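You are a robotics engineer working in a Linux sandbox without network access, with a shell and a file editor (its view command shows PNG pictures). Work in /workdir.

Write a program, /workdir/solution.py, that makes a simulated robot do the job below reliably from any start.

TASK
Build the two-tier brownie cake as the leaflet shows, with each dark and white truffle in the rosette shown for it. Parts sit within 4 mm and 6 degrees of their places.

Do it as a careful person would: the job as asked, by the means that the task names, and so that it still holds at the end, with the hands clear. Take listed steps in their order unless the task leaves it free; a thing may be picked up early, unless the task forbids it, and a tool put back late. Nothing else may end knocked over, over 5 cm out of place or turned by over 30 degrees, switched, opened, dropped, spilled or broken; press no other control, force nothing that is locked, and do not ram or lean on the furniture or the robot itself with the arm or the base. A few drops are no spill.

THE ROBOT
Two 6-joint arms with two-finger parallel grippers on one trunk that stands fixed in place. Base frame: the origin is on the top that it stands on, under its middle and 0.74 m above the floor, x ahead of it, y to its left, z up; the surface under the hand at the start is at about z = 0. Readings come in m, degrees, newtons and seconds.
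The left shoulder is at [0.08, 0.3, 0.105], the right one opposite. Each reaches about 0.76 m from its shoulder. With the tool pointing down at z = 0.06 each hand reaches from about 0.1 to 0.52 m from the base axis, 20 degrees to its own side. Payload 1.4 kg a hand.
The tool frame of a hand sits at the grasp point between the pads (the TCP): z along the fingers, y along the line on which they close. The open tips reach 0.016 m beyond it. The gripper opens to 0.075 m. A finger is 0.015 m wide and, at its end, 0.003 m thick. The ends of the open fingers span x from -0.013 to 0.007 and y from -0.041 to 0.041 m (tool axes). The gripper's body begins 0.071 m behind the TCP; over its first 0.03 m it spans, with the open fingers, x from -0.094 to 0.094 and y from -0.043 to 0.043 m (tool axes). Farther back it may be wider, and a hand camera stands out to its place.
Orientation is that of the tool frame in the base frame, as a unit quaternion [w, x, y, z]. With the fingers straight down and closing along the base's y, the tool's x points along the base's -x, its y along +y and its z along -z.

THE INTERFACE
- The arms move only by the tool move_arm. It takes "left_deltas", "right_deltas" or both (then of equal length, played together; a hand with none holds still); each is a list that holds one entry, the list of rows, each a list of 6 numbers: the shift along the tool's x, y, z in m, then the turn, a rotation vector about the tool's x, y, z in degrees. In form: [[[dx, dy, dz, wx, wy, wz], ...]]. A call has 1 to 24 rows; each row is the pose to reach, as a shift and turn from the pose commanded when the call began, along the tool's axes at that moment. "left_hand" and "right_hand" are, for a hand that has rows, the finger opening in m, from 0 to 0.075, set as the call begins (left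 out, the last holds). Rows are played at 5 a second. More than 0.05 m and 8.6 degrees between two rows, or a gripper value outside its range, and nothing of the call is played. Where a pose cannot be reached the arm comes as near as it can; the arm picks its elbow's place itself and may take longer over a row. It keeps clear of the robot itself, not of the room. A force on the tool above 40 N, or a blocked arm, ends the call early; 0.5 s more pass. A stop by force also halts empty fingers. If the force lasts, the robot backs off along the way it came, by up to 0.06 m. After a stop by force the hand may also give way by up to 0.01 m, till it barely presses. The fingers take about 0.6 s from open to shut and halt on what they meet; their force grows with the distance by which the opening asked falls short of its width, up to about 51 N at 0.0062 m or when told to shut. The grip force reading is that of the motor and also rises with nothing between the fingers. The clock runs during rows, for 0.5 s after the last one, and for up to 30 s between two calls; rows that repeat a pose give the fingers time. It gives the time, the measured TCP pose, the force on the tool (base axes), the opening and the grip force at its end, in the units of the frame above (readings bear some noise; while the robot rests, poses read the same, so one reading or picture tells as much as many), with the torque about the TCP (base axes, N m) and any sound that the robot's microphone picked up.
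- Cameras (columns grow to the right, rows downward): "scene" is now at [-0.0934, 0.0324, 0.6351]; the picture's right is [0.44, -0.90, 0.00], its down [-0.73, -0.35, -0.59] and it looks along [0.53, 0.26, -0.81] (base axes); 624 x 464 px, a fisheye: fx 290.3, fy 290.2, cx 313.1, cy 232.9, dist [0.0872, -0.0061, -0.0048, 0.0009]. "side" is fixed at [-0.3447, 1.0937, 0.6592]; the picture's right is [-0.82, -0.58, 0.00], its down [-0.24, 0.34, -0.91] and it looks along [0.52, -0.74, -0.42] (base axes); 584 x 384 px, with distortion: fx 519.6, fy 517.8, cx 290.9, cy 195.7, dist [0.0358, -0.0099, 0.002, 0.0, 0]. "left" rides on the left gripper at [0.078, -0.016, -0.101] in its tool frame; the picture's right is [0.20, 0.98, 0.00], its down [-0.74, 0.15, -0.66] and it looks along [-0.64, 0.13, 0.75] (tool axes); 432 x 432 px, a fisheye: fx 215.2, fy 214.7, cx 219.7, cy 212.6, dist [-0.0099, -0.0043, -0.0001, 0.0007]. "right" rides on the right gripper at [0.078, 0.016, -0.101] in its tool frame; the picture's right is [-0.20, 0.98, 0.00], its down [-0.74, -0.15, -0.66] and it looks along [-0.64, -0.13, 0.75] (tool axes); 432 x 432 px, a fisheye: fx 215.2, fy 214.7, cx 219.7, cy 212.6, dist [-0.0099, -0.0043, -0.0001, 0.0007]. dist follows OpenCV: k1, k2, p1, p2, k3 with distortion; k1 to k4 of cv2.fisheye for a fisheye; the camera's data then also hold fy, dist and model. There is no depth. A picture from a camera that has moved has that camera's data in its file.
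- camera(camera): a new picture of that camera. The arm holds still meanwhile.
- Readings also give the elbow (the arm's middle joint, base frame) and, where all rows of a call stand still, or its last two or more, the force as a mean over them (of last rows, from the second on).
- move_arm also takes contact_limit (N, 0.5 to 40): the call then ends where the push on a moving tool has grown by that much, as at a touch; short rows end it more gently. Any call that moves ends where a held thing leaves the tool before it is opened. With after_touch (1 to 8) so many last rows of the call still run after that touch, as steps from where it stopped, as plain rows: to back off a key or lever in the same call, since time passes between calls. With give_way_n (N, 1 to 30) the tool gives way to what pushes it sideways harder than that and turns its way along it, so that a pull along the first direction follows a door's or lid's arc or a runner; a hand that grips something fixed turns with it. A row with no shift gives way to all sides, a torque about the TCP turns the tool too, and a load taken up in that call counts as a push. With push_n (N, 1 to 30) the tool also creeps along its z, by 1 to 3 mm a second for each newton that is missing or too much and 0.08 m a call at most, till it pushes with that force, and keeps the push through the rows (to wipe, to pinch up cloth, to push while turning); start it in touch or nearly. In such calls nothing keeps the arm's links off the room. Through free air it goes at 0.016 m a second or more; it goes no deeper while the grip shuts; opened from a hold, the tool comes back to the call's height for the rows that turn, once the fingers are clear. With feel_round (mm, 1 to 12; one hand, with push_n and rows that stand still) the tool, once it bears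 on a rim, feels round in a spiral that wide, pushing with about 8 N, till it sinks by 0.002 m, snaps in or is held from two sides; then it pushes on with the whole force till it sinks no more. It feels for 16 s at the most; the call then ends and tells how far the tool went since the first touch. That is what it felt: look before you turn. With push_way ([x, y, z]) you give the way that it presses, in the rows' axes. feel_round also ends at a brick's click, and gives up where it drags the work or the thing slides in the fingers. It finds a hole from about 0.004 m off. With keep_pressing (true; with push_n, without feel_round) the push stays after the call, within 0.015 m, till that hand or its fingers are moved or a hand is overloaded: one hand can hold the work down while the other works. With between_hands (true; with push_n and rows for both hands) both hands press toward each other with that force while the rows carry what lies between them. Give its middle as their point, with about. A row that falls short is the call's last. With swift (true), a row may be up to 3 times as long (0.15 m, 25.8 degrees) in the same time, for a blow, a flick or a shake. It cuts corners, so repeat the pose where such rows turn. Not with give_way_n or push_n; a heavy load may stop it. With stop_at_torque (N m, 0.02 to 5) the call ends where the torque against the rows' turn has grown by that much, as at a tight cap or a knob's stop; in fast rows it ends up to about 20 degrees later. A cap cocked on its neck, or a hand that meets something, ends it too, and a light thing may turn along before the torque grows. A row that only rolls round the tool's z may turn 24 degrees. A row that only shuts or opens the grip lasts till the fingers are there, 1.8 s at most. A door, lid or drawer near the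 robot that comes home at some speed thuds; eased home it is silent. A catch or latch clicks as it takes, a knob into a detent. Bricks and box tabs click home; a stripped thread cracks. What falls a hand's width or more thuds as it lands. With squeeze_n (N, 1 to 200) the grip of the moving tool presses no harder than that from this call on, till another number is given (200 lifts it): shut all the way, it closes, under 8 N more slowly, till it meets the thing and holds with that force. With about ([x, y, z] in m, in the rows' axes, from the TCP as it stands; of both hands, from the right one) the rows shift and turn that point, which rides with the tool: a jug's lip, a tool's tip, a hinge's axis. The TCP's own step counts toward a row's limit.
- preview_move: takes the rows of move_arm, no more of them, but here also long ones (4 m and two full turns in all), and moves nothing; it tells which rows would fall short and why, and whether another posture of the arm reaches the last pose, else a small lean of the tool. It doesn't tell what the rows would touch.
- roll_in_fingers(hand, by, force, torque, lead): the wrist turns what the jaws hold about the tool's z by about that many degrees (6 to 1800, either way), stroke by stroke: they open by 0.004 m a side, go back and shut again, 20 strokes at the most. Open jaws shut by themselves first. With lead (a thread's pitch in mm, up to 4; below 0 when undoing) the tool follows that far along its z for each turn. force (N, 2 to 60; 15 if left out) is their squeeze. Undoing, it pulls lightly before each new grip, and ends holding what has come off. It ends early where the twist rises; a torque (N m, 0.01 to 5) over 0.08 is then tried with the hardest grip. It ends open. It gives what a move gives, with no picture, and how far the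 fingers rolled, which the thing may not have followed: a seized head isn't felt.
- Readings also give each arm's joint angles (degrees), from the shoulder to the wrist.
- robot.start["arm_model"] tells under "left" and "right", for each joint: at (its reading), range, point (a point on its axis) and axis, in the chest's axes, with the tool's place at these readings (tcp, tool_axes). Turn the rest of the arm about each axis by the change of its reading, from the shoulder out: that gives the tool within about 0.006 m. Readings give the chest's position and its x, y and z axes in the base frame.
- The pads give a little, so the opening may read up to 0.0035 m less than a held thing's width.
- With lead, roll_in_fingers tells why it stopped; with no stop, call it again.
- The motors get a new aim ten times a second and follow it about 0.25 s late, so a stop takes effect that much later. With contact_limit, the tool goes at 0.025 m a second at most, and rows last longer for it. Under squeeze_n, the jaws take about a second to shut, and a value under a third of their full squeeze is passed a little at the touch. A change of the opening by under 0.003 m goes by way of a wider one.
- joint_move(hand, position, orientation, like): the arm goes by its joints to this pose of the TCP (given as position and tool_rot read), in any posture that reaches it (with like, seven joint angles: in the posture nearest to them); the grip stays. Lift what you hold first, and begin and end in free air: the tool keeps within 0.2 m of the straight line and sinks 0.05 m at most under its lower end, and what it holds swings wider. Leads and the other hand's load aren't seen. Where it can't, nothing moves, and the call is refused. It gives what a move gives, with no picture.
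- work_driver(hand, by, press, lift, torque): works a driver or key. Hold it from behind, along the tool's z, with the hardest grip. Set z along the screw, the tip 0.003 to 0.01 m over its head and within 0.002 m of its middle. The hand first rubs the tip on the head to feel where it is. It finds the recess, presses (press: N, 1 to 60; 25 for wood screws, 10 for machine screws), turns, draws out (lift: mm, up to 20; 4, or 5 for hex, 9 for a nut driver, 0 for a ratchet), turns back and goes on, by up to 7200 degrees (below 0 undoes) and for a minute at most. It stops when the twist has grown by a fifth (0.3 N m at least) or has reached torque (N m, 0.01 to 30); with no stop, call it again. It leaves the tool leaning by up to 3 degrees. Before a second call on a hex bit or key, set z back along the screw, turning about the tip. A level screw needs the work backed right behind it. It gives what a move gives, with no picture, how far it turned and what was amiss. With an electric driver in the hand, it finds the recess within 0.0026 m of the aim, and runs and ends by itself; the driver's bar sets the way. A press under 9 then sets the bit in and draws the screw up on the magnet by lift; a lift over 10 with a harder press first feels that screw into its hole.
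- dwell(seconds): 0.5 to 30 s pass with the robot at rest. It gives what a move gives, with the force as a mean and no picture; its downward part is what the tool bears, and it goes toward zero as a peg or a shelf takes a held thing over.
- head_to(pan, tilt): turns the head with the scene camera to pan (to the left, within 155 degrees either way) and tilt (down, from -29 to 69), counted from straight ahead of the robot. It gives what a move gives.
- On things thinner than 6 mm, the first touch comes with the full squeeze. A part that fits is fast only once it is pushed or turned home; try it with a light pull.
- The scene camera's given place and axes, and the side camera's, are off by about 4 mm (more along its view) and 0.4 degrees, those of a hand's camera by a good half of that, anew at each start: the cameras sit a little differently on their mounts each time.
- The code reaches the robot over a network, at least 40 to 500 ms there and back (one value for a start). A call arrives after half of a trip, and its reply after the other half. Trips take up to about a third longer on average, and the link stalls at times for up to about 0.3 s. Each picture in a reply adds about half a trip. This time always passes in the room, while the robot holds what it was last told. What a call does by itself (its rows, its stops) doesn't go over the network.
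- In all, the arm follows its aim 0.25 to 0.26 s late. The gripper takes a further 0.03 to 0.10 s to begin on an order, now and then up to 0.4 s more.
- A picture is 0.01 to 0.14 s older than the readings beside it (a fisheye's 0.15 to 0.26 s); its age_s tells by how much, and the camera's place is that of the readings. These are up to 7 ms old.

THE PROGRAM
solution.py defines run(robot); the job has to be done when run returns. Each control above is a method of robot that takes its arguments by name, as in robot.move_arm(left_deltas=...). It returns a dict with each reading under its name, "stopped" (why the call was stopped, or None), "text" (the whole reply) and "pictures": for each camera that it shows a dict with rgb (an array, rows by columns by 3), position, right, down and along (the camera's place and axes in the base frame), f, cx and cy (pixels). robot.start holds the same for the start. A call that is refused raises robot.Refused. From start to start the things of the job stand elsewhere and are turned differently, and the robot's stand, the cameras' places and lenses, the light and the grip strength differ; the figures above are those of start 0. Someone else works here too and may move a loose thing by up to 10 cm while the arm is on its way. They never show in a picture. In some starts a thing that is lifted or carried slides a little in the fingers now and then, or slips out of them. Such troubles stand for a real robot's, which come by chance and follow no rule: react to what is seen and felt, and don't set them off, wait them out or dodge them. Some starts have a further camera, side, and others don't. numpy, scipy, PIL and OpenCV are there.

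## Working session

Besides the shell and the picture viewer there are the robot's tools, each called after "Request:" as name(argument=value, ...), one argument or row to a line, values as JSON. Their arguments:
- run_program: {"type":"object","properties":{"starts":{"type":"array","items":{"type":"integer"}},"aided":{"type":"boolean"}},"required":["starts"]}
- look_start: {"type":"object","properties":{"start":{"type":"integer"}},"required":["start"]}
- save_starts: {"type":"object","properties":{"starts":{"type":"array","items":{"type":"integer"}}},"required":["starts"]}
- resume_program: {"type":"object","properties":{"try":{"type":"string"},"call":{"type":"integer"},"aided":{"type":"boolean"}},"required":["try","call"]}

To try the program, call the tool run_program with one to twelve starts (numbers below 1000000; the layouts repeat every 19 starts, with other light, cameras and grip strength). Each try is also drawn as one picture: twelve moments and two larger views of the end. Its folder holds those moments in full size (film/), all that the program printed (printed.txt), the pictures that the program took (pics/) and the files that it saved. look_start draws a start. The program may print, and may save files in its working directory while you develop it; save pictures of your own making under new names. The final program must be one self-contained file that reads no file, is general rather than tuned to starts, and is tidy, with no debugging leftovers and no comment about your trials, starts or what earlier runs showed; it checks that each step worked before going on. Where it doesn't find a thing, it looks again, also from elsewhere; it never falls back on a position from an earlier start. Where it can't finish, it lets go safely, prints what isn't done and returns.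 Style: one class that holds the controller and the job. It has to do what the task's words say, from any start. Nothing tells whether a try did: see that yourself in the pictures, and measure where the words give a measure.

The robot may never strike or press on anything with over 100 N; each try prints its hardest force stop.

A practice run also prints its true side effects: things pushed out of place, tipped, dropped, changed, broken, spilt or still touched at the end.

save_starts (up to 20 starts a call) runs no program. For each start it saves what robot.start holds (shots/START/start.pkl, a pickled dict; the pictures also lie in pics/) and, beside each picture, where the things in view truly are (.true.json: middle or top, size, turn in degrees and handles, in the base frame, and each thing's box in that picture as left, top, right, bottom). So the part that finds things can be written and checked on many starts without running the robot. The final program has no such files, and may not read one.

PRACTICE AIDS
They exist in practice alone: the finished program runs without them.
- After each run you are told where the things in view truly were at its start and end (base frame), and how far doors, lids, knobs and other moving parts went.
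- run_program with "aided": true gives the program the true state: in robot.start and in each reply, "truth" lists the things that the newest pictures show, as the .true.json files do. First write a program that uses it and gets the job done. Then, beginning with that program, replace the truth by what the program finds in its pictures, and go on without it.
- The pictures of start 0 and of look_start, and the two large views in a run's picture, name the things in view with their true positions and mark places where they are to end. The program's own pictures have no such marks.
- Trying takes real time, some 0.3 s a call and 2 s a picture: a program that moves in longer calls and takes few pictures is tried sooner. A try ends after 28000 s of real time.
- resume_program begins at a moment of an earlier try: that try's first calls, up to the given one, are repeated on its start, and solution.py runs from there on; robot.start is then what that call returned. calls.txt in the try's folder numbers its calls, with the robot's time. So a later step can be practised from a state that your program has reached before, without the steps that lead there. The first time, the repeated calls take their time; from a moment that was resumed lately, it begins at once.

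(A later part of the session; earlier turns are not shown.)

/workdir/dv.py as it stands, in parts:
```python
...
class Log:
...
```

```bash
cd /workdir; cat src/e_motion.py src/f_look.py
```

```text
# ------------------------------------------------------------------ the controller and the job

class Trouble(Exception):
    """A step did not work; the caller looks again and tries anew."""


class CakeBuilder:
    def __init__(self, robot):
        self.robot = robot
        self.random = np.random.default_rng(0)
        self.arms = [make_arm(name, robot.start) for name in ("left", "right")]
        for arm in self.arms:
            arm.aim, arm.synced, arm.mount, arm.calibrated = None, False, None, False
        self.note(robot.start)
        self.scene_errors = np.zeros(6)
        doubts = [ARM_DOUBT, ARM_DOUBT, spread(5, 0.45)] + [LOST] * len(KIT)
        self.doubt = np.diag(np.concatenate(doubts) ** 2)
        slots = np.split(np.arange(len(self.doubt)), np.cumsum([len(part) for part in doubts]))
        self.arms[0].slots, self.arms[1].slots, self.scene_slots = slots[:3]
        self.things = [Record(kind=sort, T=None, slots=own, done=False) for sort, own in zip(KIT, slots[3:])]
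        self.cake = self.things[0]
        self.fixtures = {"pole": placed(post(50, 0, 700), pose([-0.02, 0, 0]))}

    # -------------------------------------------------------------- readings

    def call(self, control, **arguments):
        reply = getattr(self.robot, control)(**arguments)
        self.note(reply)
        return reply

    def note(self, reply):
        for arm in self.arms:
            if f"{arm.name}_position" in reply:
                turn = Rotation.from_quat(np.roll(reply[f"{arm.name}_tool_rot"], -1)).as_rotvec()
                arm.angles = list(reply[f"{arm.name}_joint angles"])
                arm.width = reply[f"{arm.name}_grip_width"]
                self.locate(arm, pose(reply[f"{arm.name}_position"], turn))

    def locate(self, arm, reading):
        """Works out the links' angles from the tool's pose as it is read."""
        arm.reading = reading
        motors = solve(arm, reading, np.array(arm.angles)[JOINTS], read_tool, 4)[0]
        arm.aim = arm.aim if arm.synced else motors
        lead = arm.aim - motors
        arm.slack = np.where(np.abs(lead) > 0.2, np.sign(lead) * PLAY, arm.slack)
        arm.q = motors - arm.slack

    def tool(self, arm):
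        return true_tool(arm, arm.q)

    def other(self, arm):
        return self.arms[arm is self.arms[0]]

    # -------------------------------------------------------------- moving

    def sync(self, arm):
        """Rows count from the pose last commanded; a move by joints makes that pose known."""
        aim = arm.q + arm.slack
        T = read_tool(arm, aim)
        self.call("joint_move", hand=arm.name, position=T[:3, 3].tolist(), like=arm.angles,
                  orientation=np.roll(Rotation.from_matrix(T[:3, :3]).as_quat(), 1).tolist())
        arm.aim, arm.synced = aim, True
        self.locate(arm, arm.reading)

    def play(self, arm, aims, opening=None, **options):
        """Sends the motors through these aims, one row each, or more where a step is long."""
        if opening is not None:
            arm.opening = float(np.clip(opening, 0, OPEN))
            options[f"{arm.name}_hand"] = arm.opening
        aims = np.vstack([arm.aim, aims])
        poses = read_tool(arm, aims)
        steps = gap(poses[1:], poses[:-1])
        counts = 1 + np.maximum(np.linalg.norm(steps[:, :3], axis=1) / 0.046, np.linalg.norm(steps[:, 3:], axis=1) / 0.14)
        aims = np.vstack([np.linspace(a, b, int(n) + 1)[1:] for a, b, n in zip(aims, aims[1:], counts)])
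        for first in range(0, len(aims), 24):
            part = aims[first:first + 24]
            rows = gap(inverse(read_tool(arm, arm.aim)) @ read_tool(arm, part), np.eye(4)) / ([1] * 3 + [DEG] * 3)
            arm.aim = part[-1]
            reply = self.call("move_arm", **{f"{arm.name}_deltas": [rows.tolist()]}, **options)
            short = [key for key in reply if "out of reach" in key]
            if reply["stopped"] or short:
                arm.synced = False
                self.locate(arm, arm.reading)
                raise Trouble(f"the {arm.name} arm stopped: {reply['stopped'] or reply[short[0]]}")
        return reply

    def drive(self, arm, path, rest=1, **options):
        """Follows the postures, aiming each joint ahead by as much as its friction holds it back."""
        drag = FRICTION + PLAY
        lead, last, aims = arm.aim - arm.q, arm.q, []
        for q in path:
            way = np.sign(q - last) * (np.abs(q - last) > 0.05)
            taut = np.where(lead * way > 0.6 * drag, lead.clip(-1.25 * drag, 1.25 * drag), 0.9 * drag * way)
            lead, last = np.where(way == 0, lead, taut), np.where(way == 0, last, q)
            aims.append(last + lead)
        return self.play(arm, aims + aims[-1:] * rest, **options)

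    def slide(self, arm, goal, step=0.012, **options):
        """Moves the tool straight to the goal."""
        start = self.tool(arm)
        way = gap(goal, start)
        count = int(max(np.linalg.norm(way[:3]) / step, np.linalg.norm(way[3:]) / (4 * DEG))) + 1
        parts = np.linspace(0, 1, count + 1)[1:, None]
        poses = pose(start[:3, 3] + parts * way[:3], parts * way[3:]) @ pose(-start[:3, 3]) @ start
        path, _ = solve(arm, poses, arm.q)
        if leeway(arm, path).min() < min(-1.5, leeway(arm, arm.q) - 0.5):
            raise Trouble(f"the {arm.name} arm cannot reach there")
        return self.drive(arm, path, **options)

    def settle(self, arm, goal, point=(0, 0, 0), within=0.5 * MM, tries=4):
        """Creeps on until this point of the tool is where the goal puts it; height matters least."""
        for _ in range(tries):
            miss = carry(goal, np.array([point]))[0] - carry(self.tool(arm), np.array([point]))[0]
            if np.linalg.norm(miss * [1, 1, 0.5]) < within:
                break
            self.slide(arm, goal, rest=0)

    def set_fingers(self, arm, opening, rows=3, **options):
        """Opens or shuts the fingers with the motors at ease, so that the hand does not spring."""
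        return self.play(arm, [arm.q + arm.slack] * rows, opening, **options)

    # -------------------------------------------------------------- finding a way

    def bodies(self, *but):
        loose = [thing for thing in self.things if thing.T is not None and not any(thing is one for one in but)
                 and not any(thing is arm.held for arm in self.arms)]
        return [placed(body, thing.T) for thing in loose for body in thing.kind.bodies]

    def room(self, arm, q, opening, load=None, but=(), alone=False):
        """The least room round the arm in each of the postures q."""
        balls = arm_balls(arm, q, opening, load)
        room = np.minimum(clearance(balls, self.bodies(*but) + list(self.fixtures.values())),
                          (balls[..., 2] - balls[..., 3])[..., 2:].min(-1))
        trunk = np.concatenate([balls[..., :7, :3], balls[..., :1, :3] * [0, 0, 0.5] + arm.points[0] * [1, 1, 0]], -2)
        palm = balls[..., 17:17 + len(PALM_BALLS), None, :]
        folded = np.linalg.norm(palm[..., :3] - trunk[..., None, :, :], axis=-1) - palm[..., 3]
        room = np.minimum(room, 4 * (folded.min((-1, -2)) - 0.056))
        if not alone:
            mate = arm_balls(self.other(arm), self.other(arm).q, OPEN)
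            mate, own = mate[mate[:, 3] > 0.012], balls[..., balls.reshape((-1,) + balls.shape[-2:])[0, :, 3] > 0.012, :]
            apart = np.linalg.norm(own[..., None, :3] - mate[:, :3], axis=-1) - own[..., 3:] - mate[:, 3]
            room = np.minimum(room, apart.min((-1, -2)) - 0.02)
        return room

    def load(self, sort, grip):
        return np.c_[carry(grip, sort.balls[:, :3]), sort.balls[:, 3]]

    def travel(self, arm, goal, opening=None):
        """Takes the arm to the posture goal along the shortest way found that keeps clear of everything."""
        if not arm.synced:
            self.sync(arm)
        load = self.load(arm.held.kind, arm.grip) if arm.held else None
        wide = max(arm.width, opening or 0)
        weights = np.array([1, 1.2, 1, 0.7, 0.6, 0.5])
        ends = self.room(arm, np.array([arm.q, goal]), wide, load)

        def trace(corners, step):
            run = np.r_[0, np.cumsum(np.linalg.norm(np.diff(corners, axis=0) * weights, axis=1) + 1e-6)]
            at = run[-1] * step(run[-1])
            return np.stack([np.interp(at, run, column) for column in corners.T], 1), at

        def is_clear(corners, margin):
            for spacing in (8, 1.5):
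                path, at = trace(corners, lambda length: np.linspace(0, 1, int(length / spacing) + 2))
                needed = np.minimum(margin, np.minimum(ends[0] + at * 0.8 * MM, ends[1] + (at[-1] - at) * 0.8 * MM))
                if (self.room(arm, path, wide, load) < needed - 1.5 * MM).any():
                    return False
            return True

        raises = np.array([[0, -a, a * k, -a * m, 0, 0] for a in (6, 13, 22, 34) for k, m in ((0, 0), (0.7, 0.3))] + [[0] * 6])
        plain = [np.array([arm.q, arm.q + a, goal + b, goal]) for a, b in product(raises, raises)]
        odd = [np.array([arm.q, arm.q + a, (arm.q + goal) / 2 + c, goal + b, goal]) for a, b, c in zip(
            self.random.choice(raises, 150), self.random.choice(raises, 150),
            self.random.normal([0, -25, 10, -15, 0, 0], [25, 15, 20, 20, 10, 20], (150, 6)))]
        for margin, ways in ((0.025, plain), (0.025, odd), (0.012, plain + odd)):
            ways = [way for way in ways if leeway(arm, way).min() >= min(0, leeway(arm, way[[0, -1]]).min())]
            for way in sorted(ways, key=lambda way: np.linalg.norm(np.diff(way, axis=0) * weights, axis=1).sum()):
                if is_clear(way, margin):
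                    path, _ = trace(way, lambda length: (1 - np.cos(np.linspace(0, np.pi, int(length / 3.2) + 3)[1:])) / 2)
                    return self.drive(arm, path, opening=opening)
        raise Trouble(f"no clear way for the {arm.name} arm")

    def park(self, arm):
        if np.abs(arm.q - PARKED).max() > 4:
            self.travel(arm, PARKED)

    def go(self, arm, q, opening=None):
        self.park(self.other(arm))
        self.travel(arm, q, opening)

    # -------------------------------------------------------------- looking

    def eye(self, arm, source, errors):
        """A camera's true pose: a hand camera's from the arm's posture, the scene camera's from its given pose."""
        if arm is None:
            return source @ pose(errors[..., :3], errors[..., 3:])
        return true_tool(arm, source, errors) @ arm.mount @ pose(errors[..., 12:15], errors[..., 15:])

    def look(self, arm=None):
        """A view from this arm's hand, or from the head."""
        name = arm.name if arm else "scene"
        picture = self.call("camera", camera=name)["pictures"][name]
        given = camera_pose(picture)
        if arm:
            arm.mount = inverse(arm.reading) @ given if arm.mount is None else arm.mount
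            self.locate(arm, given @ inverse(arm.mount))
        view = make_view(picture, given)
        view.arm, view.source = arm, arm.q if arm else given
        self.refresh(view)
        for mate in self.arms:
            if mate is not arm:
                balls = arm_balls(mate, mate.q, mate.width)
                distances = np.linalg.norm(balls[:, :3] - view.T[:3, 3], axis=1)
                sizes = view.focus[0] * (balls[:, 3] + (0.008 if mate.calibrated else 0.02)) / distances
                for pixel, size in zip(project(view, balls[:, :3]), sizes):
                    cv2.circle(view.blind, tuple(pixel.clip(-5000, 5000).astype(int).tolist()), int(size) + 1, 1, -1)
        return view

    def refresh(self, view):
        arm = view.arm
        view.T = self.eye(arm, view.source, arm.errors if arm else self.scene_errors)
        if arm:
            view.tool = true_tool(arm, view.source)
            view.bodies = hand_bodies(view.tool, arm.width)

    def learn(self, view, thing, fit):
        """A Kalman step on the errors of arms and cameras and on the things' places, from one view of one thing."""
        arm = view.arm
        errors = arm.errors if arm else self.scene_errors
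        own = np.r_[arm.slots if arm else self.scene_slots, thing.slots]
        seen = inverse(view.T) @ fit.T

        def nudged(T, change):
            return upright(T[:3, 3] + change * [1, 1, 0], change[..., 2] / DEG) @ pose(-T[:3, 3]) @ T

        def misfit(x):
            return gap(self.eye(arm, view.source, errors + x[..., :-3]) @ seen, nudged(thing.T, x[..., -3:]))

        loose = spread(0.3, 0.06) if thing is self.cake else spread(0.5, 1.5 if thing.kind in (PILLAR, CANDLE, PLAQUE) else 0.3)
        noise = np.linalg.inv(fit.info + np.eye(6)) * (1 if thing is self.cake else 2) + np.diag(loose ** 2)
        for moved in (False, True):
            doubt = self.doubt.copy()
            doubt[thing.slots, thing.slots] += moved * LOST ** 2
            x = np.zeros(len(doubt))
            for _ in range(3):
                slope = (misfit(x[own] + 1e-5 * np.eye(len(own))) - misfit(x[own])).T / 1e-5
                surprise = slope @ x[own] - misfit(x[own])
                wander = slope[:, :6] * (0.07 if arm else 0)
                expected = slope @ doubt[np.ix_(own, own)] @ slope.T + noise + wander @ wander.T
                gain = doubt[:, own] @ slope.T @ np.linalg.inv(expected)
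                x = gain @ surprise
            fit.surprise = surprise @ np.linalg.solve(expected, surprise); fit.moved = moved
            if fit.surprise < 40:
                self.doubt = doubt - gain @ expected @ gain.T
                self.scene_errors = self.scene_errors + x[self.scene_slots]
                for each in self.arms:
                    each.errors = each.errors + x[each.slots]
                for each in self.things:
                    each.T = None if each.T is None else nudged(each.T, x[each.slots])
                self.refresh(view)
                fit.T = view.T @ seen
                return True
        return False

    def screens(self, thing):
        """Everything that could hide this thing."""
        held = [placed(body, self.tool(arm) @ arm.grip) for arm in self.arms if arm.held and arm.held is not thing
                for body in arm.held.kind.bodies]
        return self.bodies(thing) + held + [body for name, body in self.fixtures.items() if name != "pole"]

    def see(self, view, thing, rough=False):
        """Finds the thing near its known place and learns from it; returns its pose as this view shows it, or None."""
        bodies = self.screens(thing)
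        if thing is self.cake:
            search = dict(doubt=spread(30, 6), reach=40, spins=(-7.5, -5, -2.5, 0, 2.5, 5, 7.5))
            ways = [search] if rough else [dict(doubt=spread([5, 5, 2], [0.6, 0.6, 3]), reach=8), search]
        else:
            ways = [dict(doubt=spread([6, 6, 3], [0.5, 0.5, 3]), reach=10 if view.arm else 4)]
        for how in ways:
            fit = match([view], thing.kind, thing.T, bodies=bodies, **how)
            if fit.score > 0.5 and fit.share > (0.12 if thing is self.cake else 0.3):
                if thing.done:
                    self.last = fit, None
                    return fit.T
                if not self.learn(view, thing, fit):
                    continue
                lean = 1.5 if thing.kind in (PILLAR, CANDLE, PLAQUE) else 0.15
                steady = match([view], thing.kind, thing.T, spread([2, 2, 0.6], [lean, lean, 1]), bodies)
                self.last = fit, steady
                return steady.T if steady.score > 0.5 else fit.T
        self.last = fit, None
        return None

    def viewpoints(self, arm, target, distances, pitches=range(0, 61, 10)):
        """The postures, clear of everything, from which the hand's camera has the target before the fingertips."""
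        turns, pitches, distances = np.array(list(product(range(-90, 91, 15), pitches, distances))).T
        poses = pointing(target, heading(target - arm.points[0]) + turns, pitches) @ pose(-np.outer(distances, UP) - [0.035, 0, 0])
        q, good = solve(arm, poses)
        good[good] = self.room(arm, q[good], OPEN, alone=True) > (0.03 if arm.calibrated else 0.045)
        return Record(q=q[good], turns=turns[good], pitches=pitches[good], distances=distances[good])

    def calibrate(self, arm):
        """Learns the arm's errors by viewing the cake from several sides."""
        wishes = [(0, 20, 0.12), (-60, 10, 0.11), (60, 10, 0.11), (45, 40, 0.12), (0, 0, 0.09), (-45, 40, 0.12), (0, 40, 0.2)]
        seen = 0
        for turn, pitch, distance in wishes + wishes[:3]:
            spots = self.viewpoints(arm, self.cake.T[:3, 3] + CAKE_TOP * UP, (0.09, 0.11, 0.13, 0.16, 0.2, 0.25, 0.32))
            if seen == len(wishes) or not len(spots.q):
                break
            cost = np.abs(spots.turns - turn) / 2 + np.abs(spots.pitches - pitch) + np.abs(spots.distances - distance) * 400
            self.go(arm, spots.q[cost.argmin()], OPEN)
            if self.see(self.look(arm), self.cake, rough=seen < 3) is None:
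                self.survey()
            else:
                seen += 1
                arm.calibrated = seen >= 3
```

```bash
cd /workdir; cat src/g_handle.py dev_base.py dev_fix.py dev_truth.py x2.py dv.py tl.py mk.sh
```

```text
    # -------------------------------------------------------------- planning a move

    def strain(self, arm, poses, heights, opening, but, load=None):
        """How awkward these tool poses are, each also raised by the heights; infinite where one cannot be had."""
        stack = np.stack([lifted(poses, height) for height in heights], 1)
        q, good = solve(arm, stack)
        good = good.all(1)
        cost = np.full(len(poses), np.inf)
        if good.any():
            kept = q[good]
            room = self.room(arm, kept, opening, but=but, alone=True).min(1)
            if load is not None:
                room = np.minimum(room, self.room(arm, kept[:, -1], opening, load, but, alone=True))
            reach = np.linalg.norm(poses[good, :2, 3] - arm.points[0, :2], axis=1)
            cost[good] = ((kept[:, 0, 5] / 70) ** 2 + ((kept[:, 0, 4] - 90) / 30) ** 2 + (reach / 0.48) ** 4
                          + (10 - leeway(arm, kept).min(1)).clip(0) / 4 + (12 - room / MM).clip(0) / 3
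                          + np.where(room > 2 * MM, 0, np.inf) + np.where(leeway(arm, kept).min(1) > 1.5, 0, np.inf))
        return cost, q[:, -1]

    def grasps(self, thing):
        """Tool poses whose fingers close on the thing, with their pitches."""
        sort, T = thing.kind, thing.T
        yaws = heading(T[:3, 0]) + (np.array([0, 180]) if sort is PLAQUE else np.arange(0, 360, 15))
        yaws, pitches = np.array(list(product(yaws, range(-32, 65, 8) if sort is PLAQUE else range(0, 65, 8)))).T
        rise = sort.tips + (5 * np.cos(pitches * DEG) + 8 * np.abs(np.sin(pitches * DEG))) * MM
        return pointing(T[:3, 3] + np.outer(rise, UP), yaws, pitches) @ pose([MM, 0, -11 * MM]), pitches

    def plan(self, thing, seat, entry):
        """The easiest way for one hand to take the thing to the seat, or None."""
        sort, best = thing.kind, None
        poses, pitches = self.grasps(thing)
        spins = upright([0, 0, 0], np.array([0.0]) if sort is PLAQUE else np.arange(0.0, 360, 15))
        for arm in self.arms:
            costs, above = self.strain(arm, poses, [2 * MM, hover(sort) / 2, hover(sort)], gape(sort), [thing])
            costs += ((pitches - 8) / 22) ** 2 + (not arm.calibrated)
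            tried = set()
            for k in np.argsort(costs)[:np.isfinite(costs).sum()]:
                grip = inverse(poses[k]) @ thing.T
                key = tuple(grip[:3, 0 if sort is PLAQUE else 2].round(1))
                if key in tried or (best and costs[k] > best.cost):
                    continue
                tried.add(key)
                more, _ = self.strain(arm, seat @ spins @ inverse(grip), [6 * MM, entry + 0.01, entry + APPROACH],
                                      sort.width + LETTING_GO, [thing], self.load(sort, grip))
                if costs[k] + more.min() < (best.cost if best else np.inf):
                    best = Record(cost=costs[k] + more.min(), arm=arm, grip=grip, above=above[k], spin=spins[more.argmin()], pitch=pitches[k])
        return best

    # -------------------------------------------------------------- picking up

    def pick(self, thing, plan):
        arm, sort = plan.arm, thing.kind
        self.go(arm, plan.above, OPEN)
        for height in (hover(sort), None):
            T = self.see(self.look(arm), thing)
            self.tell("see", thing, T)  #DEV
            if T is None:
                raise Trouble(f"the {sort.name} is not where it was")
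            grasp = pose(T[:3, 3]) @ pose(-thing.T[:3, 3]) @ thing.T @ inverse(plan.grip)
            grasp[:3, 3] += T[:3, :3] @ (sort.tips * UP) - thing.T[:3, :3] @ (sort.tips * UP)
            if height:
                self.slide(arm, lifted(grasp, height - 0.012), opening=gape(sort), rest=2)
        self.slide(arm, lifted(grasp, 0.008), step=0.008)
        self.slide(arm, grasp, step=0.004)
        self.settle(arm, grasp, within=0.8 * MM)
        self.say("at grasp", gap(self.tool(arm), grasp) * ([1e3] * 3 + [57] * 3))  #DEV
        grip = inverse(self.tool(arm)) @ T
        self.set_fingers(arm, 0, rows=7, squeeze_n=sort.squeeze)
        self.say("width %.1f" % (arm.width * 1e3))  #DEV
        if not sort.width - 5 * MM < arm.width < sort.width + 3 * MM:
            self.set_fingers(arm, gape(sort))
            self.slide(arm, lifted(self.tool(arm), hover(sort)))
            raise Trouble(f"the fingers did not close on the {sort.name}")
        arm.held, arm.first_grip = thing, centred(grip, sort)
        arm.grip = arm.first_grip
        self.slide(arm, lifted(self.tool(arm), 0.02), step=0.005, rest=0)
        self.slide(arm, lifted(self.tool(arm), hover(sort) - 0.02))

    def see_load(self, view):
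        """Measures how the held thing sits between the fingers."""
        arm = view.arm
        fit = match([view], arm.held.kind, view.tool @ arm.first_grip, spread([1.5, 0.6, 1.5], [0.6, 2, 0.6]),
                    self.screens(arm.held), reach=6, pivot=view.tool, margin=0.6 * MM)
        self.say("load", gap(inverse(view.tool) @ fit.T, arm.first_grip) * ([1e3] * 3 + [57] * 3), "score %.2f share %.2f w %.1f" % (fit.score, fit.share, arm.width * 1e3))  #DEV
        if fit.score > 0.4:
            arm.grip = inverse(view.tool) @ fit.T

    # -------------------------------------------------------------- putting in place

    def support(self, site):
        return next(thing for thing in self.things if thing.kind is site.on)

    def place(self, arm, site, spin):
        thing, support = arm.held, self.support(site)
        seat = support.T @ site.T @ spin

        def holding(height):
            return lifted(seat, height) @ inverse(arm.grip)

        def offset():
            return (self.tool(arm) @ arm.grip)[:3, 3] - seat[:3, 3]

        def aim():
            view = self.look(arm)
            self.see_load(view)
            T = self.see(view, support)
            self.tell("see", support, T)  #DEV
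            if T is None:
                raise Trouble(f"the {support.kind.name} is not where it was")
            return T @ site.T @ spin

        q, good = solve(arm, holding(site.entry + APPROACH))
        self.go(arm, q)
        seat = aim()
        for attempt in range(4):
            self.slide(arm, holding(site.entry + 0.009), step=0.006, rest=0)
            self.slide(arm, holding(site.entry + 0.005), step=0.004, rest=2)
            seat = aim()
            self.say("hover", offset() * 1e3)  #DEV
            self.settle(arm, holding(site.entry + 0.003), arm.grip[:3, 3])
            self.say("settled", offset() * 1e3)  #DEV
            probe = max(site.entry - 0.008, -0.003)
            self.slide(arm, holding(probe), step=0.003)
            self.say("probe", offset() * 1e3, "aim %.1f" % (probe * 1e3))  #DEV
            if offset()[2] < site.entry - 0.0035:
                break
            seat = aim()
            self.say("blocked", offset() * 1e3)  #DEV
        if probe > -0.003:
            self.slide(arm, holding(-0.003), step=0.004)
            self.say("seat", offset() * 1e3)  #DEV
        self.slide(arm, holding(-0.007), step=0.004)  #DEV
        self.say("pressed", offset() * 1e3)  #DEV
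        self.set_fingers(arm, 0, rows=1)
        self.let_go(arm)
        view = self.look(arm)
        T = self.see(view, support)
        seat = seat if T is None else T @ site.T @ spin
        thing.T, thing.done = seat, True
        T = self.see(view, thing)
        self.say("CHECK", thing.kind.name, None if T is None else gap(T, seat) * ([1e3] * 3 + [57] * 3), "score %.2f" % self.last[0].score)  #DEV

    def let_go(self, arm):
        thing = arm.held
        thing.T = self.tool(arm) @ arm.grip
        arm.held = None
        self.set_fingers(arm, thing.kind.width + LETTING_GO, rows=4)
        self.slide(arm, lifted(self.tool(arm), 0.012), step=0.005, rest=0)
        self.slide(arm, lifted(self.tool(arm), thing.kind.height - thing.kind.tips), rest=1, opening=None)



# ================================================================== DEV
import pickle, time, traceback
np.set_printoptions(linewidth=200, suppress=True, precision=2)
NAMES = {'glazed brownie cake': CAKE, 'cake pillar': PILLAR, 'tier plate': PLATE, 'brownie layer': BROWNIE, 'coffee sponge layer': COFFEE,
         'iced top layer': ICED, 'pink candle': CANDLE, 'chocolate plaque': PLAQUE, 'dark truffle': DARK, 'white truffle': WHITE}
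LOG = []
_match = match
def match(views, sort, guess, doubt, bodies=(), reach=0, spins=(0,), pivot=None, margin=1.5 * MM):
    r = _match(views, sort, guess, doubt, bodies, reach, spins, pivot, margin)
    LOG.append(('match', dict(views=[(v.id, v.T.copy(), v.bodies) for v in views], kind=sort.name, guess=guess, doubt=doubt, bodies=list(bodies), reach=reach, spins=spins,
                              pivot=pivot, margin=margin, T=r.T.copy(), score=r.score, share=r.share, swell=getattr(r, 'swell', 0))))
    return r
def true_things(reply):
    out = []
    for t in reply.get('truth') or []:
        if t['name'] in NAMES:
            c = np.array(t['centre']); out.append((NAMES[t['name']], upright([c[0], c[1], t['foot_top_z'][0]], t['yaw']), t))
    return out
class Dev(CakeBuilder):
    calls = 0; clock = 0; truth = []
    def call(self, control, **k):
        r = super().call(control, **k); self.calls += 1; self.clock = r.get('time_s', self.clock)
        if 'truth' in r: self.truth = true_things(r)
        LOG.append(('call', dict(n=self.calls, control=control, args=k, reply={a: b for a, b in r.items() if a not in ('pictures', 'text')},
                                 arms=[dict(q=a.q.copy(), aim=a.aim.copy(), tool=self.tool(a), errors=a.errors.copy(), grip=a.grip) for a in self.arms])))
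        return r
    def look(self, arm=None):
        v = super().look(arm); v.id = self.calls
        LOG.append(('view', dict(id=v.id, rgb=v.rgb, blind=np.packbits(v.blind), T=v.T.copy(), focus=v.focus, centre=v.centre, bend=v.bend, arm=arm and arm.name, source=v.source,
                                 tool=getattr(v, 'tool', None), width=arm and arm.width, truth=[t[2] for t in self.truth], mount=arm and arm.mount)))
        return v
    def say(self, *a): print('[%d %.0fs]' % (self.calls, self.clock), *a)
    def dump(self): pickle.dump(LOG, open('log.pkl', 'wb'))
def run(robot):
    b = Exp(robot); t = time.process_time()
    try: b.job()
    except Exception: print(traceback.format_exc()[-1500:])
    b.say('cpu', round(time.process_time() - t)); b.dump()
def _tell(self, what, thing, T):
    f = self.last[0]; self.say(what, thing.kind.name, None if T is None else gap(T, thing.T) * ([1e3] * 3 + [57] * 3), 'score %.2f share %.2f chi %.0f%s' % (f.score, f.share, getattr(f, 'surprise', -1), ' MOVED' * getattr(f, 'moved', 0)))
Dev.tell = _tell
def fill(self, TT):
    for t in TT:
        if t['name'] not in NAMES: continue
        k = NAMES[t['name']]; c = t['centre']; T = upright([c[0], c[1], t['foot_top_z'][0]], t['yaw'])
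        if not any(x.kind is k and x.T is not None and np.linalg.norm(x.T[:3, 3] - T[:3, 3]) < .01 for x in self.things):
            free = [x for x in self.things if x.kind is k and x.T is None]
            if free: free[0].T = T; free[0].true = T
    P = np.mean([t.T[:3, 3] for t in self.things if t.kind is PILLAR], 0); C = [t.T[:3, 3] for t in self.things if t.kind is CANDLE][0]
    self.fixtures['rack'] = placed(solid(block((-18, 18), (-70, 70), (0, 24))), pose(P * [1, 1, 0]))
    self.fixtures['holder'] = placed(solid(block((-19, 19), (-19, 19), (0, 22))), pose(C * [1, 1, 0]))
    self.fixtures['holder2'] = placed(solid(block((-12, 12), (-73, -17), (0, 12))), pose(C * [1, 1, 0]))
    self.fixtures['leaflet'] = placed(solid(np.vstack([block((100, 250), (-490, -30), (0,)), block((170, 180), (-490, -30), (260,))])), pose(P * [1, 1, 0]))
class Tru(Dev):
    def survey(self):
        for a in self.arms: self.park(a)
        if self.cake.T is None:
            self.call('head_to', pan=0, tilt=54)
        v = self.look()
        if self.cake.T is None:
            fill(self, self.robot.start['truth'] + [t[2] for t in self.truth])
        else:
            for k, T, t in self.truth:
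                c = [x for x in self.things if x.kind is k and not x.done]
                if c and T[2, 3] < .01:
                    x = min(c, key=lambda x: np.linalg.norm(x.T[:3, 3] - T[:3, 3]) if x.T is not None else .2)
                    if x.T is None or np.linalg.norm(x.T[:3, 3] - T[:3, 3]) > .015: self.say('moved', k.name, T[:3, 3] * 1e3); x.T = T
        self.say('scene', ' '.join('%s:%.2f' % (t.kind.name[:3], (self.see(v, t), self.last[0].score)[1]) for t in self.things if t.T is not None and not t.done))
class Exp(Tru):
    def job(self):
        self.survey()
        for site in LEAFLET[:5] + LEAFLET[9:11]:
          for tries in range(2):
            try:
                seat = self.support(site).T @ site.T
                P = [(self.plan(t, seat, site.entry), t) for t in self.things if t.kind is site.kind and not t.done and t.T is not None]
                P = [p for p in P if p[0]]
                if not P: self.say('NO PLAN', site.kind.name); break
                p, t = min(P, key=lambda p: p[0].cost)
                if not p.arm.calibrated:
                    self.calibrate(p.arm); p = self.plan(t, self.support(site).T @ site.T, site.entry)
                self.say('===', site.kind.name, p.arm.name, 'pitch', p.pitch, 'cost %.1f' % p.cost, p.above)
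                self.pick(t, p)
                if site.kind is PLATE:
                    o = self.other(p.arm); self.travel(p.arm, solve(p.arm, pointing([.33, .18, .26], -30, 55))[0]); self.travel(o, solve(o, pointing([.25, -.06, .22], 60, 72))[0]); self.look(o); self.look(p.arm)
                self.place(p.arm, site, p.spin); break
            except Trouble as e:
                self.say('TROUBLE', e)
                for a in self.arms:
                    if a.held: return
                self.survey()
        for a in self.arms: self.park(a)
import glob,pickle,sys
exec(''.join(open(f).read() for f in sorted(glob.glob('/workdir/src/[a-z]_*.py'))))
import tl; from tl import save,grid
KINDS={k.name:k for k in(CAKE,PILLAR,PLATE,BROWNIE,COFFEE,ICED,CANDLE,PLAQUE,DARK,WHITE)}
class Log:
    def __init__(s,r,st=None):
        f=sorted(glob.glob(f'/workdir/runs/{r:03d}_start{"*" if st is None else st}/log.pkl'))[0]; s.L=pickle.load(open(f,'rb')); s.dir=f[:-8]
        s.calls=[e[1] for e in s.L if e[0]=='call']; s.views={e[1]['id']:e[1] for e in s.L if e[0]=='view'}; s.matches=[e[1] for e in s.L if e[0]=='match']
    def view(s,i,T=None,bodies=None):
        v=s.views[i]; rgb=v['rgb']
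        return Record(id=i,rgb=rgb,tone=cv2.GaussianBlur(rgb.astype(np.float32),(0,0),.7),blind=np.unpackbits(v['blind'])[:rgb[...,0].size].reshape(rgb.shape[:2]),T=v['T'] if T is None else T,
            focus=v['focus'],centre=v['centre'],bend=v['bend'],bodies=(hand_bodies(v['tool'],v['width']) if v['arm'] else []) if bodies is None else bodies,tool=v['tool'],name=v['arm'],source=v['source'])
    def mv(s,m): return [s.view(*a) for a in m['views']]
    def redo(s,m,**k):
        a={n:m[n] for n in('guess','doubt','bodies','reach','spins','pivot','margin')}; a.update(k); return match(s.mv(m),KINDS[m['kind']],**a)
def over(v,sort,T,bodies=(),size=320,flip=True,text='',dots=True,pad=1.25,margin=1.5*MM,gamma=.75):
    P=carry(T,np.vstack([o[0] for o in sort.outlines]) if sort is not CAKE else lathe((100,55))); u=project(v,P); c=(u.min(0)+u.max(0))/2; r=max(np.ptp(u,axis=0).max()/2*pad,14); k=size/2/r*(-1 if flip and v.name else 1)
    A=np.array([[k,0,size/2-k*c[0]],[0,k,size/2-k*c[1]]]); im=cv2.warpAffine((255*(v.rgb/255.)**gamma).astype(np.uint8),A,(size,size),flags=cv2.INTER_CUBIC)
    if dots:
        try:
            for p in outline(v,sort,T,list(bodies),margin).pixels: cv2.circle(im,tuple(((p-c)*k*16+size*8).astype(int).tolist()),14,(0,255,0),-1,cv2.LINE_AA,4)
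        except Exception as e: pass
    cv2.putText(im,text,(2,12),0,.42,(255,255,0),1,cv2.LINE_AA); return im
def show(L,ms,name='m',n=6,size=300,**k):
    ims=[]
    for m in ms:
        v=L.mv(m)[-1]; ims.append(over(v,KINDS[m['kind']],m['T'],m['bodies'],size,text='%d %s s%.2f h%.2f w%.1f'%(v.id,m['kind'][:7],m['score'],m['share'],m['swell']),margin=m['margin'],**k))
    save(name,grid(ims,n))
NAMES = {'glazed brownie cake': CAKE, 'cake pillar': PILLAR, 'tier plate': PLATE, 'brownie layer': BROWNIE, 'coffee sponge layer': COFFEE,
         'iced top layer': ICED, 'pink candle': CANDLE, 'chocolate plaque': PLAQUE, 'dark truffle': DARK, 'white truffle': WHITE}
exec(open('/workdir/dev_fix.py').read())
def offline(st):
    s=tl.load(st%19); b=CakeBuilder(Record(start=s)); TT=[]
    for c in('scene','side','left','right'):
        try: TT+=tl.truth(st%19,c)
        except Exception: pass
    fill(b,TT)
    for a in b.arms: a.mount=inverse(a.reading)@camera_pose(s['pictures'][a.name])
    return b
def replay_view(b,L,i):
    v=L.view(i); d=L.views[i]; v.arm=None if d['arm'] is None else b.arms[d['arm']=='right']
    if v.arm: v.arm.mount=d['mount']; v.arm.width=d['width']
    b.refresh(v); return v
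import pickle,json,numpy as np,cv2
from PIL import Image
def load(s): return pickle.load(open(f'/workdir/shots/{s}/start.pkl','rb'))
def truth(s,c='scene'): return json.load(open(f'/workdir/shots/{s}/pics/000_{c}.true.json'))['things']
def save(n,im,k=1):
    im=np.ascontiguousarray(im)
    if k!=1: im=cv2.resize(im,None,fx=k,fy=k,interpolation=cv2.INTER_CUBIC)
    Image.fromarray(im).save(f'/workdir/v/{n}.png')
def grid(ims,n):
    h=max(i.shape[0] for i in ims);w=max(i.shape[1] for i in ims)
    R=(len(ims)+n-1)//n
    G=np.zeros((R*h,n*w,3),np.uint8)
    for k,i in enumerate(ims): G[k//n*h:k//n*h+i.shape[0],k%n*w:k%n*w+i.shape[1]]=i
    return G
def log(r):
    import glob
    return pickle.load(open(glob.glob(f'/workdir/runs/{r:03d}_*/log.pkl')[0],'rb'))
def pics(L): return [p for e in L[1:] for p in e[2].get('pictures',{}).values()]
def logs(r):
    import glob
    return {int(f.split('start')[1].split('/')[0]):pickle.load(open(f,'rb')) for f in sorted(glob.glob(f'/workdir/runs/{r:03d}_*/log.pkl'))}
np.set_printoptions(linewidth=200,suppress=True,precision=3)
#!/bin/bash
cd /workdir; cat src/[a-z]_*.py "$@" > solution.py; python -c "import ast;ast.parse(open('/workdir/solution.py').read())"
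```

View /workdir/start0/pics/000_scene.png

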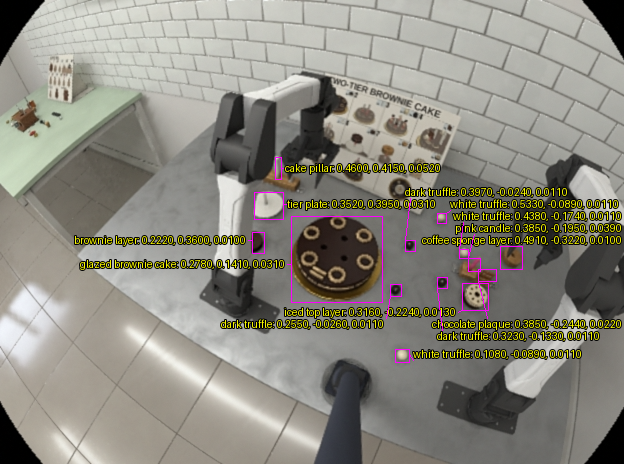

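```bash
cd /workdir; ls runs | tail -8; grep -n "===\|hover\|settled\|probe\|blocked\|seat\|pressed" runs/010_start6/printed.txt | head -70
```

```text
007_start9
008_start9
009_start0
009_start12
009_start14
010_start0
010_start6
010_start9
2:[26 61s] === pillar left pitch 8.0 cost 0.7 [-12.69   8.58  90.93  71.55  96.61  36.45]
11:[43 89s] hover [-2.36  1.24 26.84]
12:[45 91s] settled [ 0.08 -0.1  27.84]
13:[46 93s] probe [ 1.31 -0.75 16.63] aim 17.0
14:[47 94s] seat [ 0.76 -1.6  -2.48]
15:[48 96s] pressed [ 0.68 -1.35 -6.84]
17:[53 100s] === pillar left pitch 8.0 cost 0.7 [  8.98   5.61  94.14  73.04  86.02 -46.36]
26:[70 126s] hover [-0.4  -0.01 28.98]
27:[73 129s] settled [ 0.13 -0.41 27.72]
28:[74 130s] probe [-2.56 -0.07 22.8 ] aim 17.0
31:[75 130s] blocked [-3.95  0.88 22.98]
34:[78 133s] hover [ 2.03  1.08 30.46]
35:[82 136s] settled [ 0.64  1.7  27.54]
36:[83 137s] probe [ 1.85 -1.61 17.8 ] aim 17.0
37:[84 139s] seat [ 2.08 -1.1  -3.17]
38:[85 140s] pressed [ 2.34 -2.1  -7.87]
40:[90 145s] === pillar left pitch 8.0 cost 0.3 [-2.22  6.11 93.74 70.09 91.98  2.22]
49:[105 172s] hover [-0.51  0.53 28.57]
50:[109 176s] settled [-0.23  0.32 29.44]
51:[110 177s] probe [-1.95  2.92 22.92] aim 17.0
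54:[111 177s] blocked [-1.87  3.62 23.25]
57:[114 180s] hover [-0.75  1.26 27.24]
58:[118 183s] settled [-0.18 -0.34 27.01]
59:[119 184s] probe [-2.09  1.21 22.92] aim 17.0
62:[120 184s] blocked [-2.03  1.43 23.26]
65:[123 187s] hover [-1.59  0.37 29.55]
66:[127 190s] settled [-0.5  -1.09 28.46]
67:[128 192s] probe [ 0.51 -1.   16.21] aim 17.0
68:[129 194s] seat [ 0.6  -1.14 -1.82]
69:[130 195s] pressed [ 0.44 -1.05 -7.5 ]
71:[152 244s] === white truffle right pitch 16.0 cost 2.7 [  6.76  -4.29 120.81  45.55  90.25   3.61]
80:[170 270s] hover [ 1.52  0.65 13.73]
81:[174 273s] settled [-0.08  1.46 10.41]
82:[175 274s] probe [-0.75  0.33  1.62] aim -0.5
83:[176 276s] seat [-0.76  0.04  1.51]
84:[177 277s] pressed [-1.02  0.1   0.71]
86:[182 281s] === dark truffle right pitch 8.0 cost 3.4 [ 38.37  11.92 103.16  54.79  90.03   6.17]
95:[198 306s] hover [-1.31 -0.23 10.6 ]
96:[202 309s] settled [-0.35 -0.54  9.09]
97:[203 310s] probe [-1.89 -1.44  5.86] aim -0.5
100:[204 310s] blocked [-2.47 -1.66  5.81]
103:[207 313s] hover [-1.79 -0.82 11.55]
104:[211 316s] settled [-1.21 -0.02  8.38]
105:[212 318s] probe [ 1.53 -0.47  1.  ] aim -0.5
106:[213 319s] seat [1.4  0.11 0.63]
107:[214 320s] pressed [1.22 0.2  0.66]
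109:[219 325s] === plaque right pitch 8.0 cost 3.1 [ -7.44 -10.58 122.71  66.94  82.4  -97.01]
118:[237 362s] hover [-0.86  0.54 12.85]
119:[240 364s] settled [ 0.14 -0.38 12.06]
120:[241 366s] probe [-2.53 -3.05  3.16] aim 1.0
121:[242 367s] seat [-2.78 -2.97  2.84]
122:[243 369s] pressed [-2.47 -3.96  1.55]
124:[248 373s] === tier plate left pitch 8.0 cost 3.2 [ 17.74 -25.6  127.81  70.18  86.32 -41.04]
133:[273 422s] hover [-0.61  0.2  11.27]
134:[277 426s] settled [-0.28  0.02 10.2 ]
135:[278 427s] probe [0.82 0.3  0.3 ] aim 0.0
136:[279 428s] seat [-1.12  0.75 -5.04]
137:[280 429s] pressed [-0.27  1.07 -8.15]
```

```bash
cd /workdir; cat > t8.py <<'E'
from dv import *
L=Log(10,6)
for c in L.calls:
    if 101<=c['n']<=129 or 72<=c['n']<=84:
        a=c['arms'][0]; r=c['reply']; rows=c['args'].get('left_deltas',[[]])[0]
        print(c['n'],c['control'][:6],len(rows),'t%.1f'%r['time_s'],'q',a['q'].round(2),'lead',(a['aim']-a['q']).round(2),'tcp',(a['tool'][:3,3]*1e3).round(1))
E
python t8.py; ls; cat an3.py | head -40
```

```text
72 move_a 1 t127.8 q [ 51.33   0.38 101.95  66.28  91.54   6.2 ] lead [ 0.63  0.98 -1.03  0.84  0.76  0.8 ] tcp [228.8  92.2 128.9]
73 move_a 1 t128.6 q [ 51.45   0.65 101.56  66.56  91.58   6.38] lead [ 0.52  0.79 -0.9   0.79 -0.88  0.63] tcp [228.8  91.5 129.4]
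74 move_a 5 t130.2 q [ 51.51  -0.56 103.89  64.78  91.12   6.15] lead [-0.61  0.17  1.06 -1.33 -0.58 -0.61] tcp [226.   92.8 124.5]
F.pkl
O.pkl
an1.py
an2.py
an3.py
an4.py
base.py
cam.py
dev_base.py
dev_fix.py
dev_truth.py
dv.py
e1.py
e2.py
e3.py
f1.py
f2.py
f3.py
fake.py
kin.py
kin_body.py
mk.sh
pics
runs
shots
solution.py
src
start0
t1.py
t2.py
t3.py
t4.py
t5.py
t6.py
t7.py
t8.py
tl.py
v
vis0.py
x1.py
x2.py
from an2 import *
from scipy.optimize import least_squares
prep(F); F=[f for f in F if f['i']['w'].sum()>110]
keys=sorted({(f['s'],f['h']) for f in F})
def grav(K,q):
    p,R,J,P=K.fk(q,True); A=J[3:].T
    pts=[(P[1]+P[2])/2,(P[2]+P[3])/2,P[4],p-R[:,2]*.11]; m=[1.3,1.0,.6,.9]; first=[1,2,3,5]
    return np.array([sum(mm*A[j]@np.cross(x-P[j],[0,0,-9.81]) for x,mm,fi in zip(pts,m,first) if j<=fi) for j in range(6)])
for key in keys:
    g=[f for f in F if (f['s'],f['h'])==key]; sg=np.zeros(6); last=None
    for f in g:
        f['g']=grav(f['K'],f['q2']); f['dir']=np.clip((f['qc']-f['q'])/.3,-1,1)
def pred(f,x,gl):
    q=f['q2']+x[:6]+x[12:18]*f['g']+x[18:24]*f['dir']; p,R=f['K'].fk(q); B=rod(np.radians([x[24],x[25],0])); b=f['K'].pt[0]; p=B@(p-b)+b+x[26:29]*1e-3; R=B@R
    t=p+R@(f['mt']+x[6:9]*1e-3); Rc=rod(np.radians(x[9:12]))@f['mR']@R.T
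    Rc=Rc@f['Rk']; t=f['Rk'].T@(t-f['c']); t=(t-[0,0,.053+gl[1]*1e-3])/(1+gl[0]*.01)+[0,0,.053]
    return np.r_[t-f['t1'],cv2.Rodrigues(Rc.T@f['R1'])[0].ravel()]
for f in F:
    C=np.linalg.inv(f['i']['H'])*.6**2+np.diag([1e-4]*3+[3e-4]*3)**2; f['L']=np.linalg.cholesky(np.linalg.inv(C)).T
import sys
def run(sig,name):
    sig=np.array(sig,float); N=len(sig); X=np.zeros((len(keys),N)); gl=np.zeros(2)
    for it in range(3):
        n=len(keys)*N+2; A=np.diag(np.r_[np.tile(1/sig**2,len(keys)),.1,.1]); b=-A@np.r_[X.ravel(),gl]; R=[]
        for f in F:
            k=keys.index((f['s'],f['h'])); r=pred(f,X[k],gl); J=np.zeros((6,n))
            for j in range(N):
                if sig[j]>1e-3: J[:,k*N+j]=(pred(f,X[k]+1e-3*np.eye(N)[j],gl)-r)/1e-3
            for j in range(2): J[:,n-2+j]=(pred(f,X[k],gl+1e-3*np.eye(2)[j])-r)/1e-3
            f['res']=r; J=f['L']@J; r=f['L']@r; R.append(r@r); w=1/(1+r@r/30) if it else 1; A+=w*J.T@J; b-=w*J.T@r
        d=np.linalg.solve(A,b); X+=d[:-2].reshape(X.shape); gl+=d[-2:]
    tip=np.array([f['res'][:3]+np.cross(f['res'][3:],[0,0,.053]-f['t1']) for f in F])
    print(name,'chi2 med',np.median(R).round(1),'gl',gl,'pos',np.std([f['res'][:3] for f in F],0)*1e3,'rot',np.degrees(np.std([f['res'][3:] for f in F],0)),'at cake',tip.std(0)*1e3)
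    return X
e=1e-5
if __name__=='__main__':
  X=run([5]*6+[3]*3+[.4]*3+[e]*12+[e]*2+[.4]*3,'off')
  print(X[:,:12])
  X=run([5]*6+[3]*3+[.4]*3+[e,.5,.5,2,2,e]+[.5]*6+[e]*2+[.4]*3,'flex'); print(X[:,:12]);print(X[:,12:24])
  X=run([5]*6+[30]*3+[4]*3+[e,.5,.5,2,2,e]+[.5]*6+[3]*2+[20]*3,'all'); print(X[:,:12]);print(X[:,12:])Traceback (most recent call last):
  File "/workdir/t8.py", line 6, in <module>
    print(c['n'],c['control'][:6],len(rows),'t%.1f'%r['time_s'],'q',a['q'].round(2),'lead',(a['aim']-a['q']).round(2),'tcp',(a['tool'][:3,3]*1e3).round(1))
                                                    ~^^^^^^^^^^
KeyError: 'time_s'
```

```bash
cd /workdir; cat > t8.py <<'E'
from dv import *
L=Log(10,6)
for c in L.calls:
    if 101<=c['n']<=129 or 74<=c['n']<=84:
        a=c['arms'][0]; r=c['reply']; rows=c['args'].get('left_deltas',[[]])[0]
        print(c['n'],c['control'][:4],len(rows),'q',' '.join('%7.2f'%x for x in a['q']),' lead',' '.join('%5.2f'%x for x in a['aim']-a['q']),' tcp',(a['tool'][:3,3]*1e3).round(1))
E
python t8.py
```

```text
74 move 5 q   51.51   -0.56  103.89   64.78   91.12    6.15  lead -0.61  0.17  1.06 -1.33 -0.58 -0.61  tcp [226.   92.8 124.5]
75 came 0 q   51.51   -0.56  103.89   64.78   91.12    6.15  lead -0.61  0.17  1.06 -1.33 -0.58 -0.61  tcp [226.   92.8 124.5]
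76 move 2 q   51.23   -0.41  101.83   66.37   91.67    6.08  lead -0.41  0.90 -1.39  1.07  0.73  0.83  tcp [229.3  93.  132.8]
77 move 3 q   51.46   -0.21  101.91   66.31   91.95    6.27  lead  0.50  0.70  1.02 -0.96  0.45  0.82  tcp [229.1  92.8 131.6]
78 came 0 q   51.46   -0.21  101.91   66.31   91.95    6.27  lead  0.50  0.70  1.02 -0.96  0.45  0.82  tcp [229.1  92.8 131.6]
79 move 1 q   51.48    0.27  101.82   66.22   91.70    6.34  lead  0.68  0.89 -0.78  0.81 -0.83  0.85  tcp [229.1  91.5 129.9]
80 move 1 q   51.70    0.57  101.75   66.69   91.34    6.40  lead  0.60  0.70 -0.71  0.56 -0.57  0.79  tcp [226.4  91.4 129. ]
81 move 1 q   51.16    0.61  101.85   66.65   91.35    6.32  lead -0.00 -1.13  0.74 -0.80  0.96 -0.66  tcp [228.3  93.2 128.4]
82 move 1 q   51.54    0.28  102.04   66.41   91.87    6.34  lead  0.57 -1.02  0.55 -0.78  0.68 -0.68  tcp [228.2  92.9 129. ]
83 move 5 q   51.72    0.32  104.19   63.62   91.68    6.04  lead  0.53  0.94  0.67 -0.46 -0.80 -0.38  tcp [229.1  90.3 119.2]
84 move 7 q   51.70    0.56  108.73   58.85   91.72    6.16  lead  0.54  1.07  0.51  0.08 -0.89  0.93  tcp [229.3  90.8  98.3]
101 move 7 q   59.68   11.09   84.43   74.00   90.10   -1.35  lead  0.01  1.18 -0.98  0.53  0.02 -0.55  tcp [219.8  33.9 152.7]
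102 came 0 q   59.68   11.09   84.43   74.00   90.10   -1.35  lead  0.01  1.18 -0.98  0.53  0.02 -0.55  tcp [219.8  33.9 152.7]
103 move 4 q   59.34   11.68   88.06   70.80   90.82   -1.10  lead -0.69  0.98  0.82 -1.04  0.57  0.69  tcp [223.3  35.9 134.2]
104 move 3 q   58.98   11.59   89.24   69.47   90.42   -1.06  lead -0.49 -1.01  0.64 -0.87 -0.45  0.65  tcp [224.5  35.7 129.4]
105 came 0 q   58.98   11.59   89.24   69.47   90.42   -1.06  lead -0.49 -1.01  0.64 -0.87 -0.45  0.65  tcp [224.5  35.7 129.4]
106 move 1 q   59.03   11.36   90.07   68.69   90.61   -0.94  lead  0.66 -1.10  0.31 -0.63  0.94  0.53  tcp [224.6  36.  127. ]
107 move 1 q   59.41   11.39   89.99   68.73   91.24   -0.91  lead  0.47 -1.29 -0.97  0.73  0.54 -0.93  tcp [224.5  35.7 127.1]
108 move 1 q   59.36   10.99   90.05   68.88   90.83   -1.32  lead -0.62 -1.05 -1.23  0.73 -0.71 -0.78  tcp [223.4  36.3 128.9]
109 move 1 q   59.16   10.99   89.72   69.05   90.73   -1.32  lead -0.56  1.12 -1.00  0.56 -0.61  0.79  tcp [224.4  36.1 130.4]
110 move 6 q   59.14   10.94   91.28   68.10   90.69   -1.10  lead  0.55  1.30  1.82 -2.32  0.82  0.70  tcp [223.1  38.2 123.9]
111 came 0 q   59.14   10.94   91.28   68.10   90.69   -1.10  lead  0.55  1.30  1.82 -2.32  0.82  0.70  tcp [223.1  38.2 123.9]
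112 move 2 q   59.44   11.66   88.82   69.56   91.09   -1.09  lead  0.45  0.62 -0.91  0.89  0.67  0.69  tcp [224.7  34.3 130.8]
113 move 3 q   59.47   11.62   89.49   69.33   91.18   -1.04  lead -0.58 -1.55  0.93 -0.98 -0.90  0.64  tcp [223.9  35.8 128.2]
114 came 0 q   59.47   11.62   89.49   69.33   91.18   -1.04  lead -0.58 -1.55  0.93 -0.98 -0.90  0.64  tcp [223.9  35.8 128.2]
115 move 1 q   59.42   11.57   89.73   69.23   90.85   -0.94  lead -0.69 -1.43  0.80 -1.04 -0.80 -0.84  tcp [223.   35.9 127.4]
116 move 1 q   59.18   11.28   89.84   68.87   91.02   -1.12  lead -0.53 -1.15 -1.06 -0.68  0.66 -0.85  tcp [225.2  36.1 128.3]
117 move 1 q   59.25   11.26   89.84   68.74   91.14   -1.38  lead  0.54  1.04 -1.34  0.86  0.55 -0.59  tcp [225.6  35.7 128.4]
118 move 1 q   59.34   11.57   89.56   68.94   90.86   -1.41  lead  0.52  0.86 -1.09  0.89 -0.60  0.94  tcp [224.7  34.7 128. ]
119 move 5 q   59.43   10.92   91.28   67.78   90.85   -0.98  lead  0.42 -0.46  1.59 -1.86  0.84  0.80  tcp [222.8  36.4 123.9]
120 came 0 q   59.43   10.92   91.28   67.78   90.85   -0.98  lead  0.42 -0.46  1.59 -1.86  0.84  0.80  tcp [222.8  36.4 123.9]
121 move 2 q   59.51   11.06   88.71   69.73   91.29   -0.94  lead  0.34  0.99 -0.93  0.85  0.64  0.76  tcp [224.5  34.8 134.4]
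122 move 3 q   59.57   11.25   89.55   69.33   91.04   -0.81  lead -0.70  0.80  0.74 -0.84 -0.74 -0.91  tcp [222.8  35.6 129.8]
123 came 0 q   59.57   11.25   89.55   69.33   91.04   -0.81  lead -0.70  0.80  0.74 -0.84 -0.74 -0.91  tcp [222.8  35.6 129.8]
124 move 1 q   59.45   11.32   89.95   68.89   90.91   -1.07  lead -0.76 -1.06  0.81 -0.99 -0.60 -0.83  tcp [223.3  35.7 127.7]
125 move 1 q   59.37   11.33   90.02   68.85   91.21   -1.01  lead -0.67 -1.21  0.74 -0.94  0.52  0.66  tcp [224.4  36.4 127.4]
126 move 1 q   59.25   11.06   90.20   68.44   91.21   -0.86  lead -0.55 -1.10 -1.05 -0.53 -0.90  0.50  tcp [225.3  35.9 127.9]
127 move 1 q   59.18   11.13   89.87   68.66   90.59   -0.80  lead  0.65  0.95 -0.99  0.65 -0.47 -0.87  tcp [224.2  34.8 129. ]
128 move 5 q   59.39   11.40   92.33   66.10   90.98   -1.07  lead  0.66  0.68  0.90 -0.47  0.76 -0.78  tcp [224.9  34.4 116.7]
129 move 6 q   59.64   11.28   96.55   61.70   91.25   -0.97  lead  0.46 -0.84  1.09 -0.45  0.54  0.68  tcp [224.6  34.5  98.7]
```

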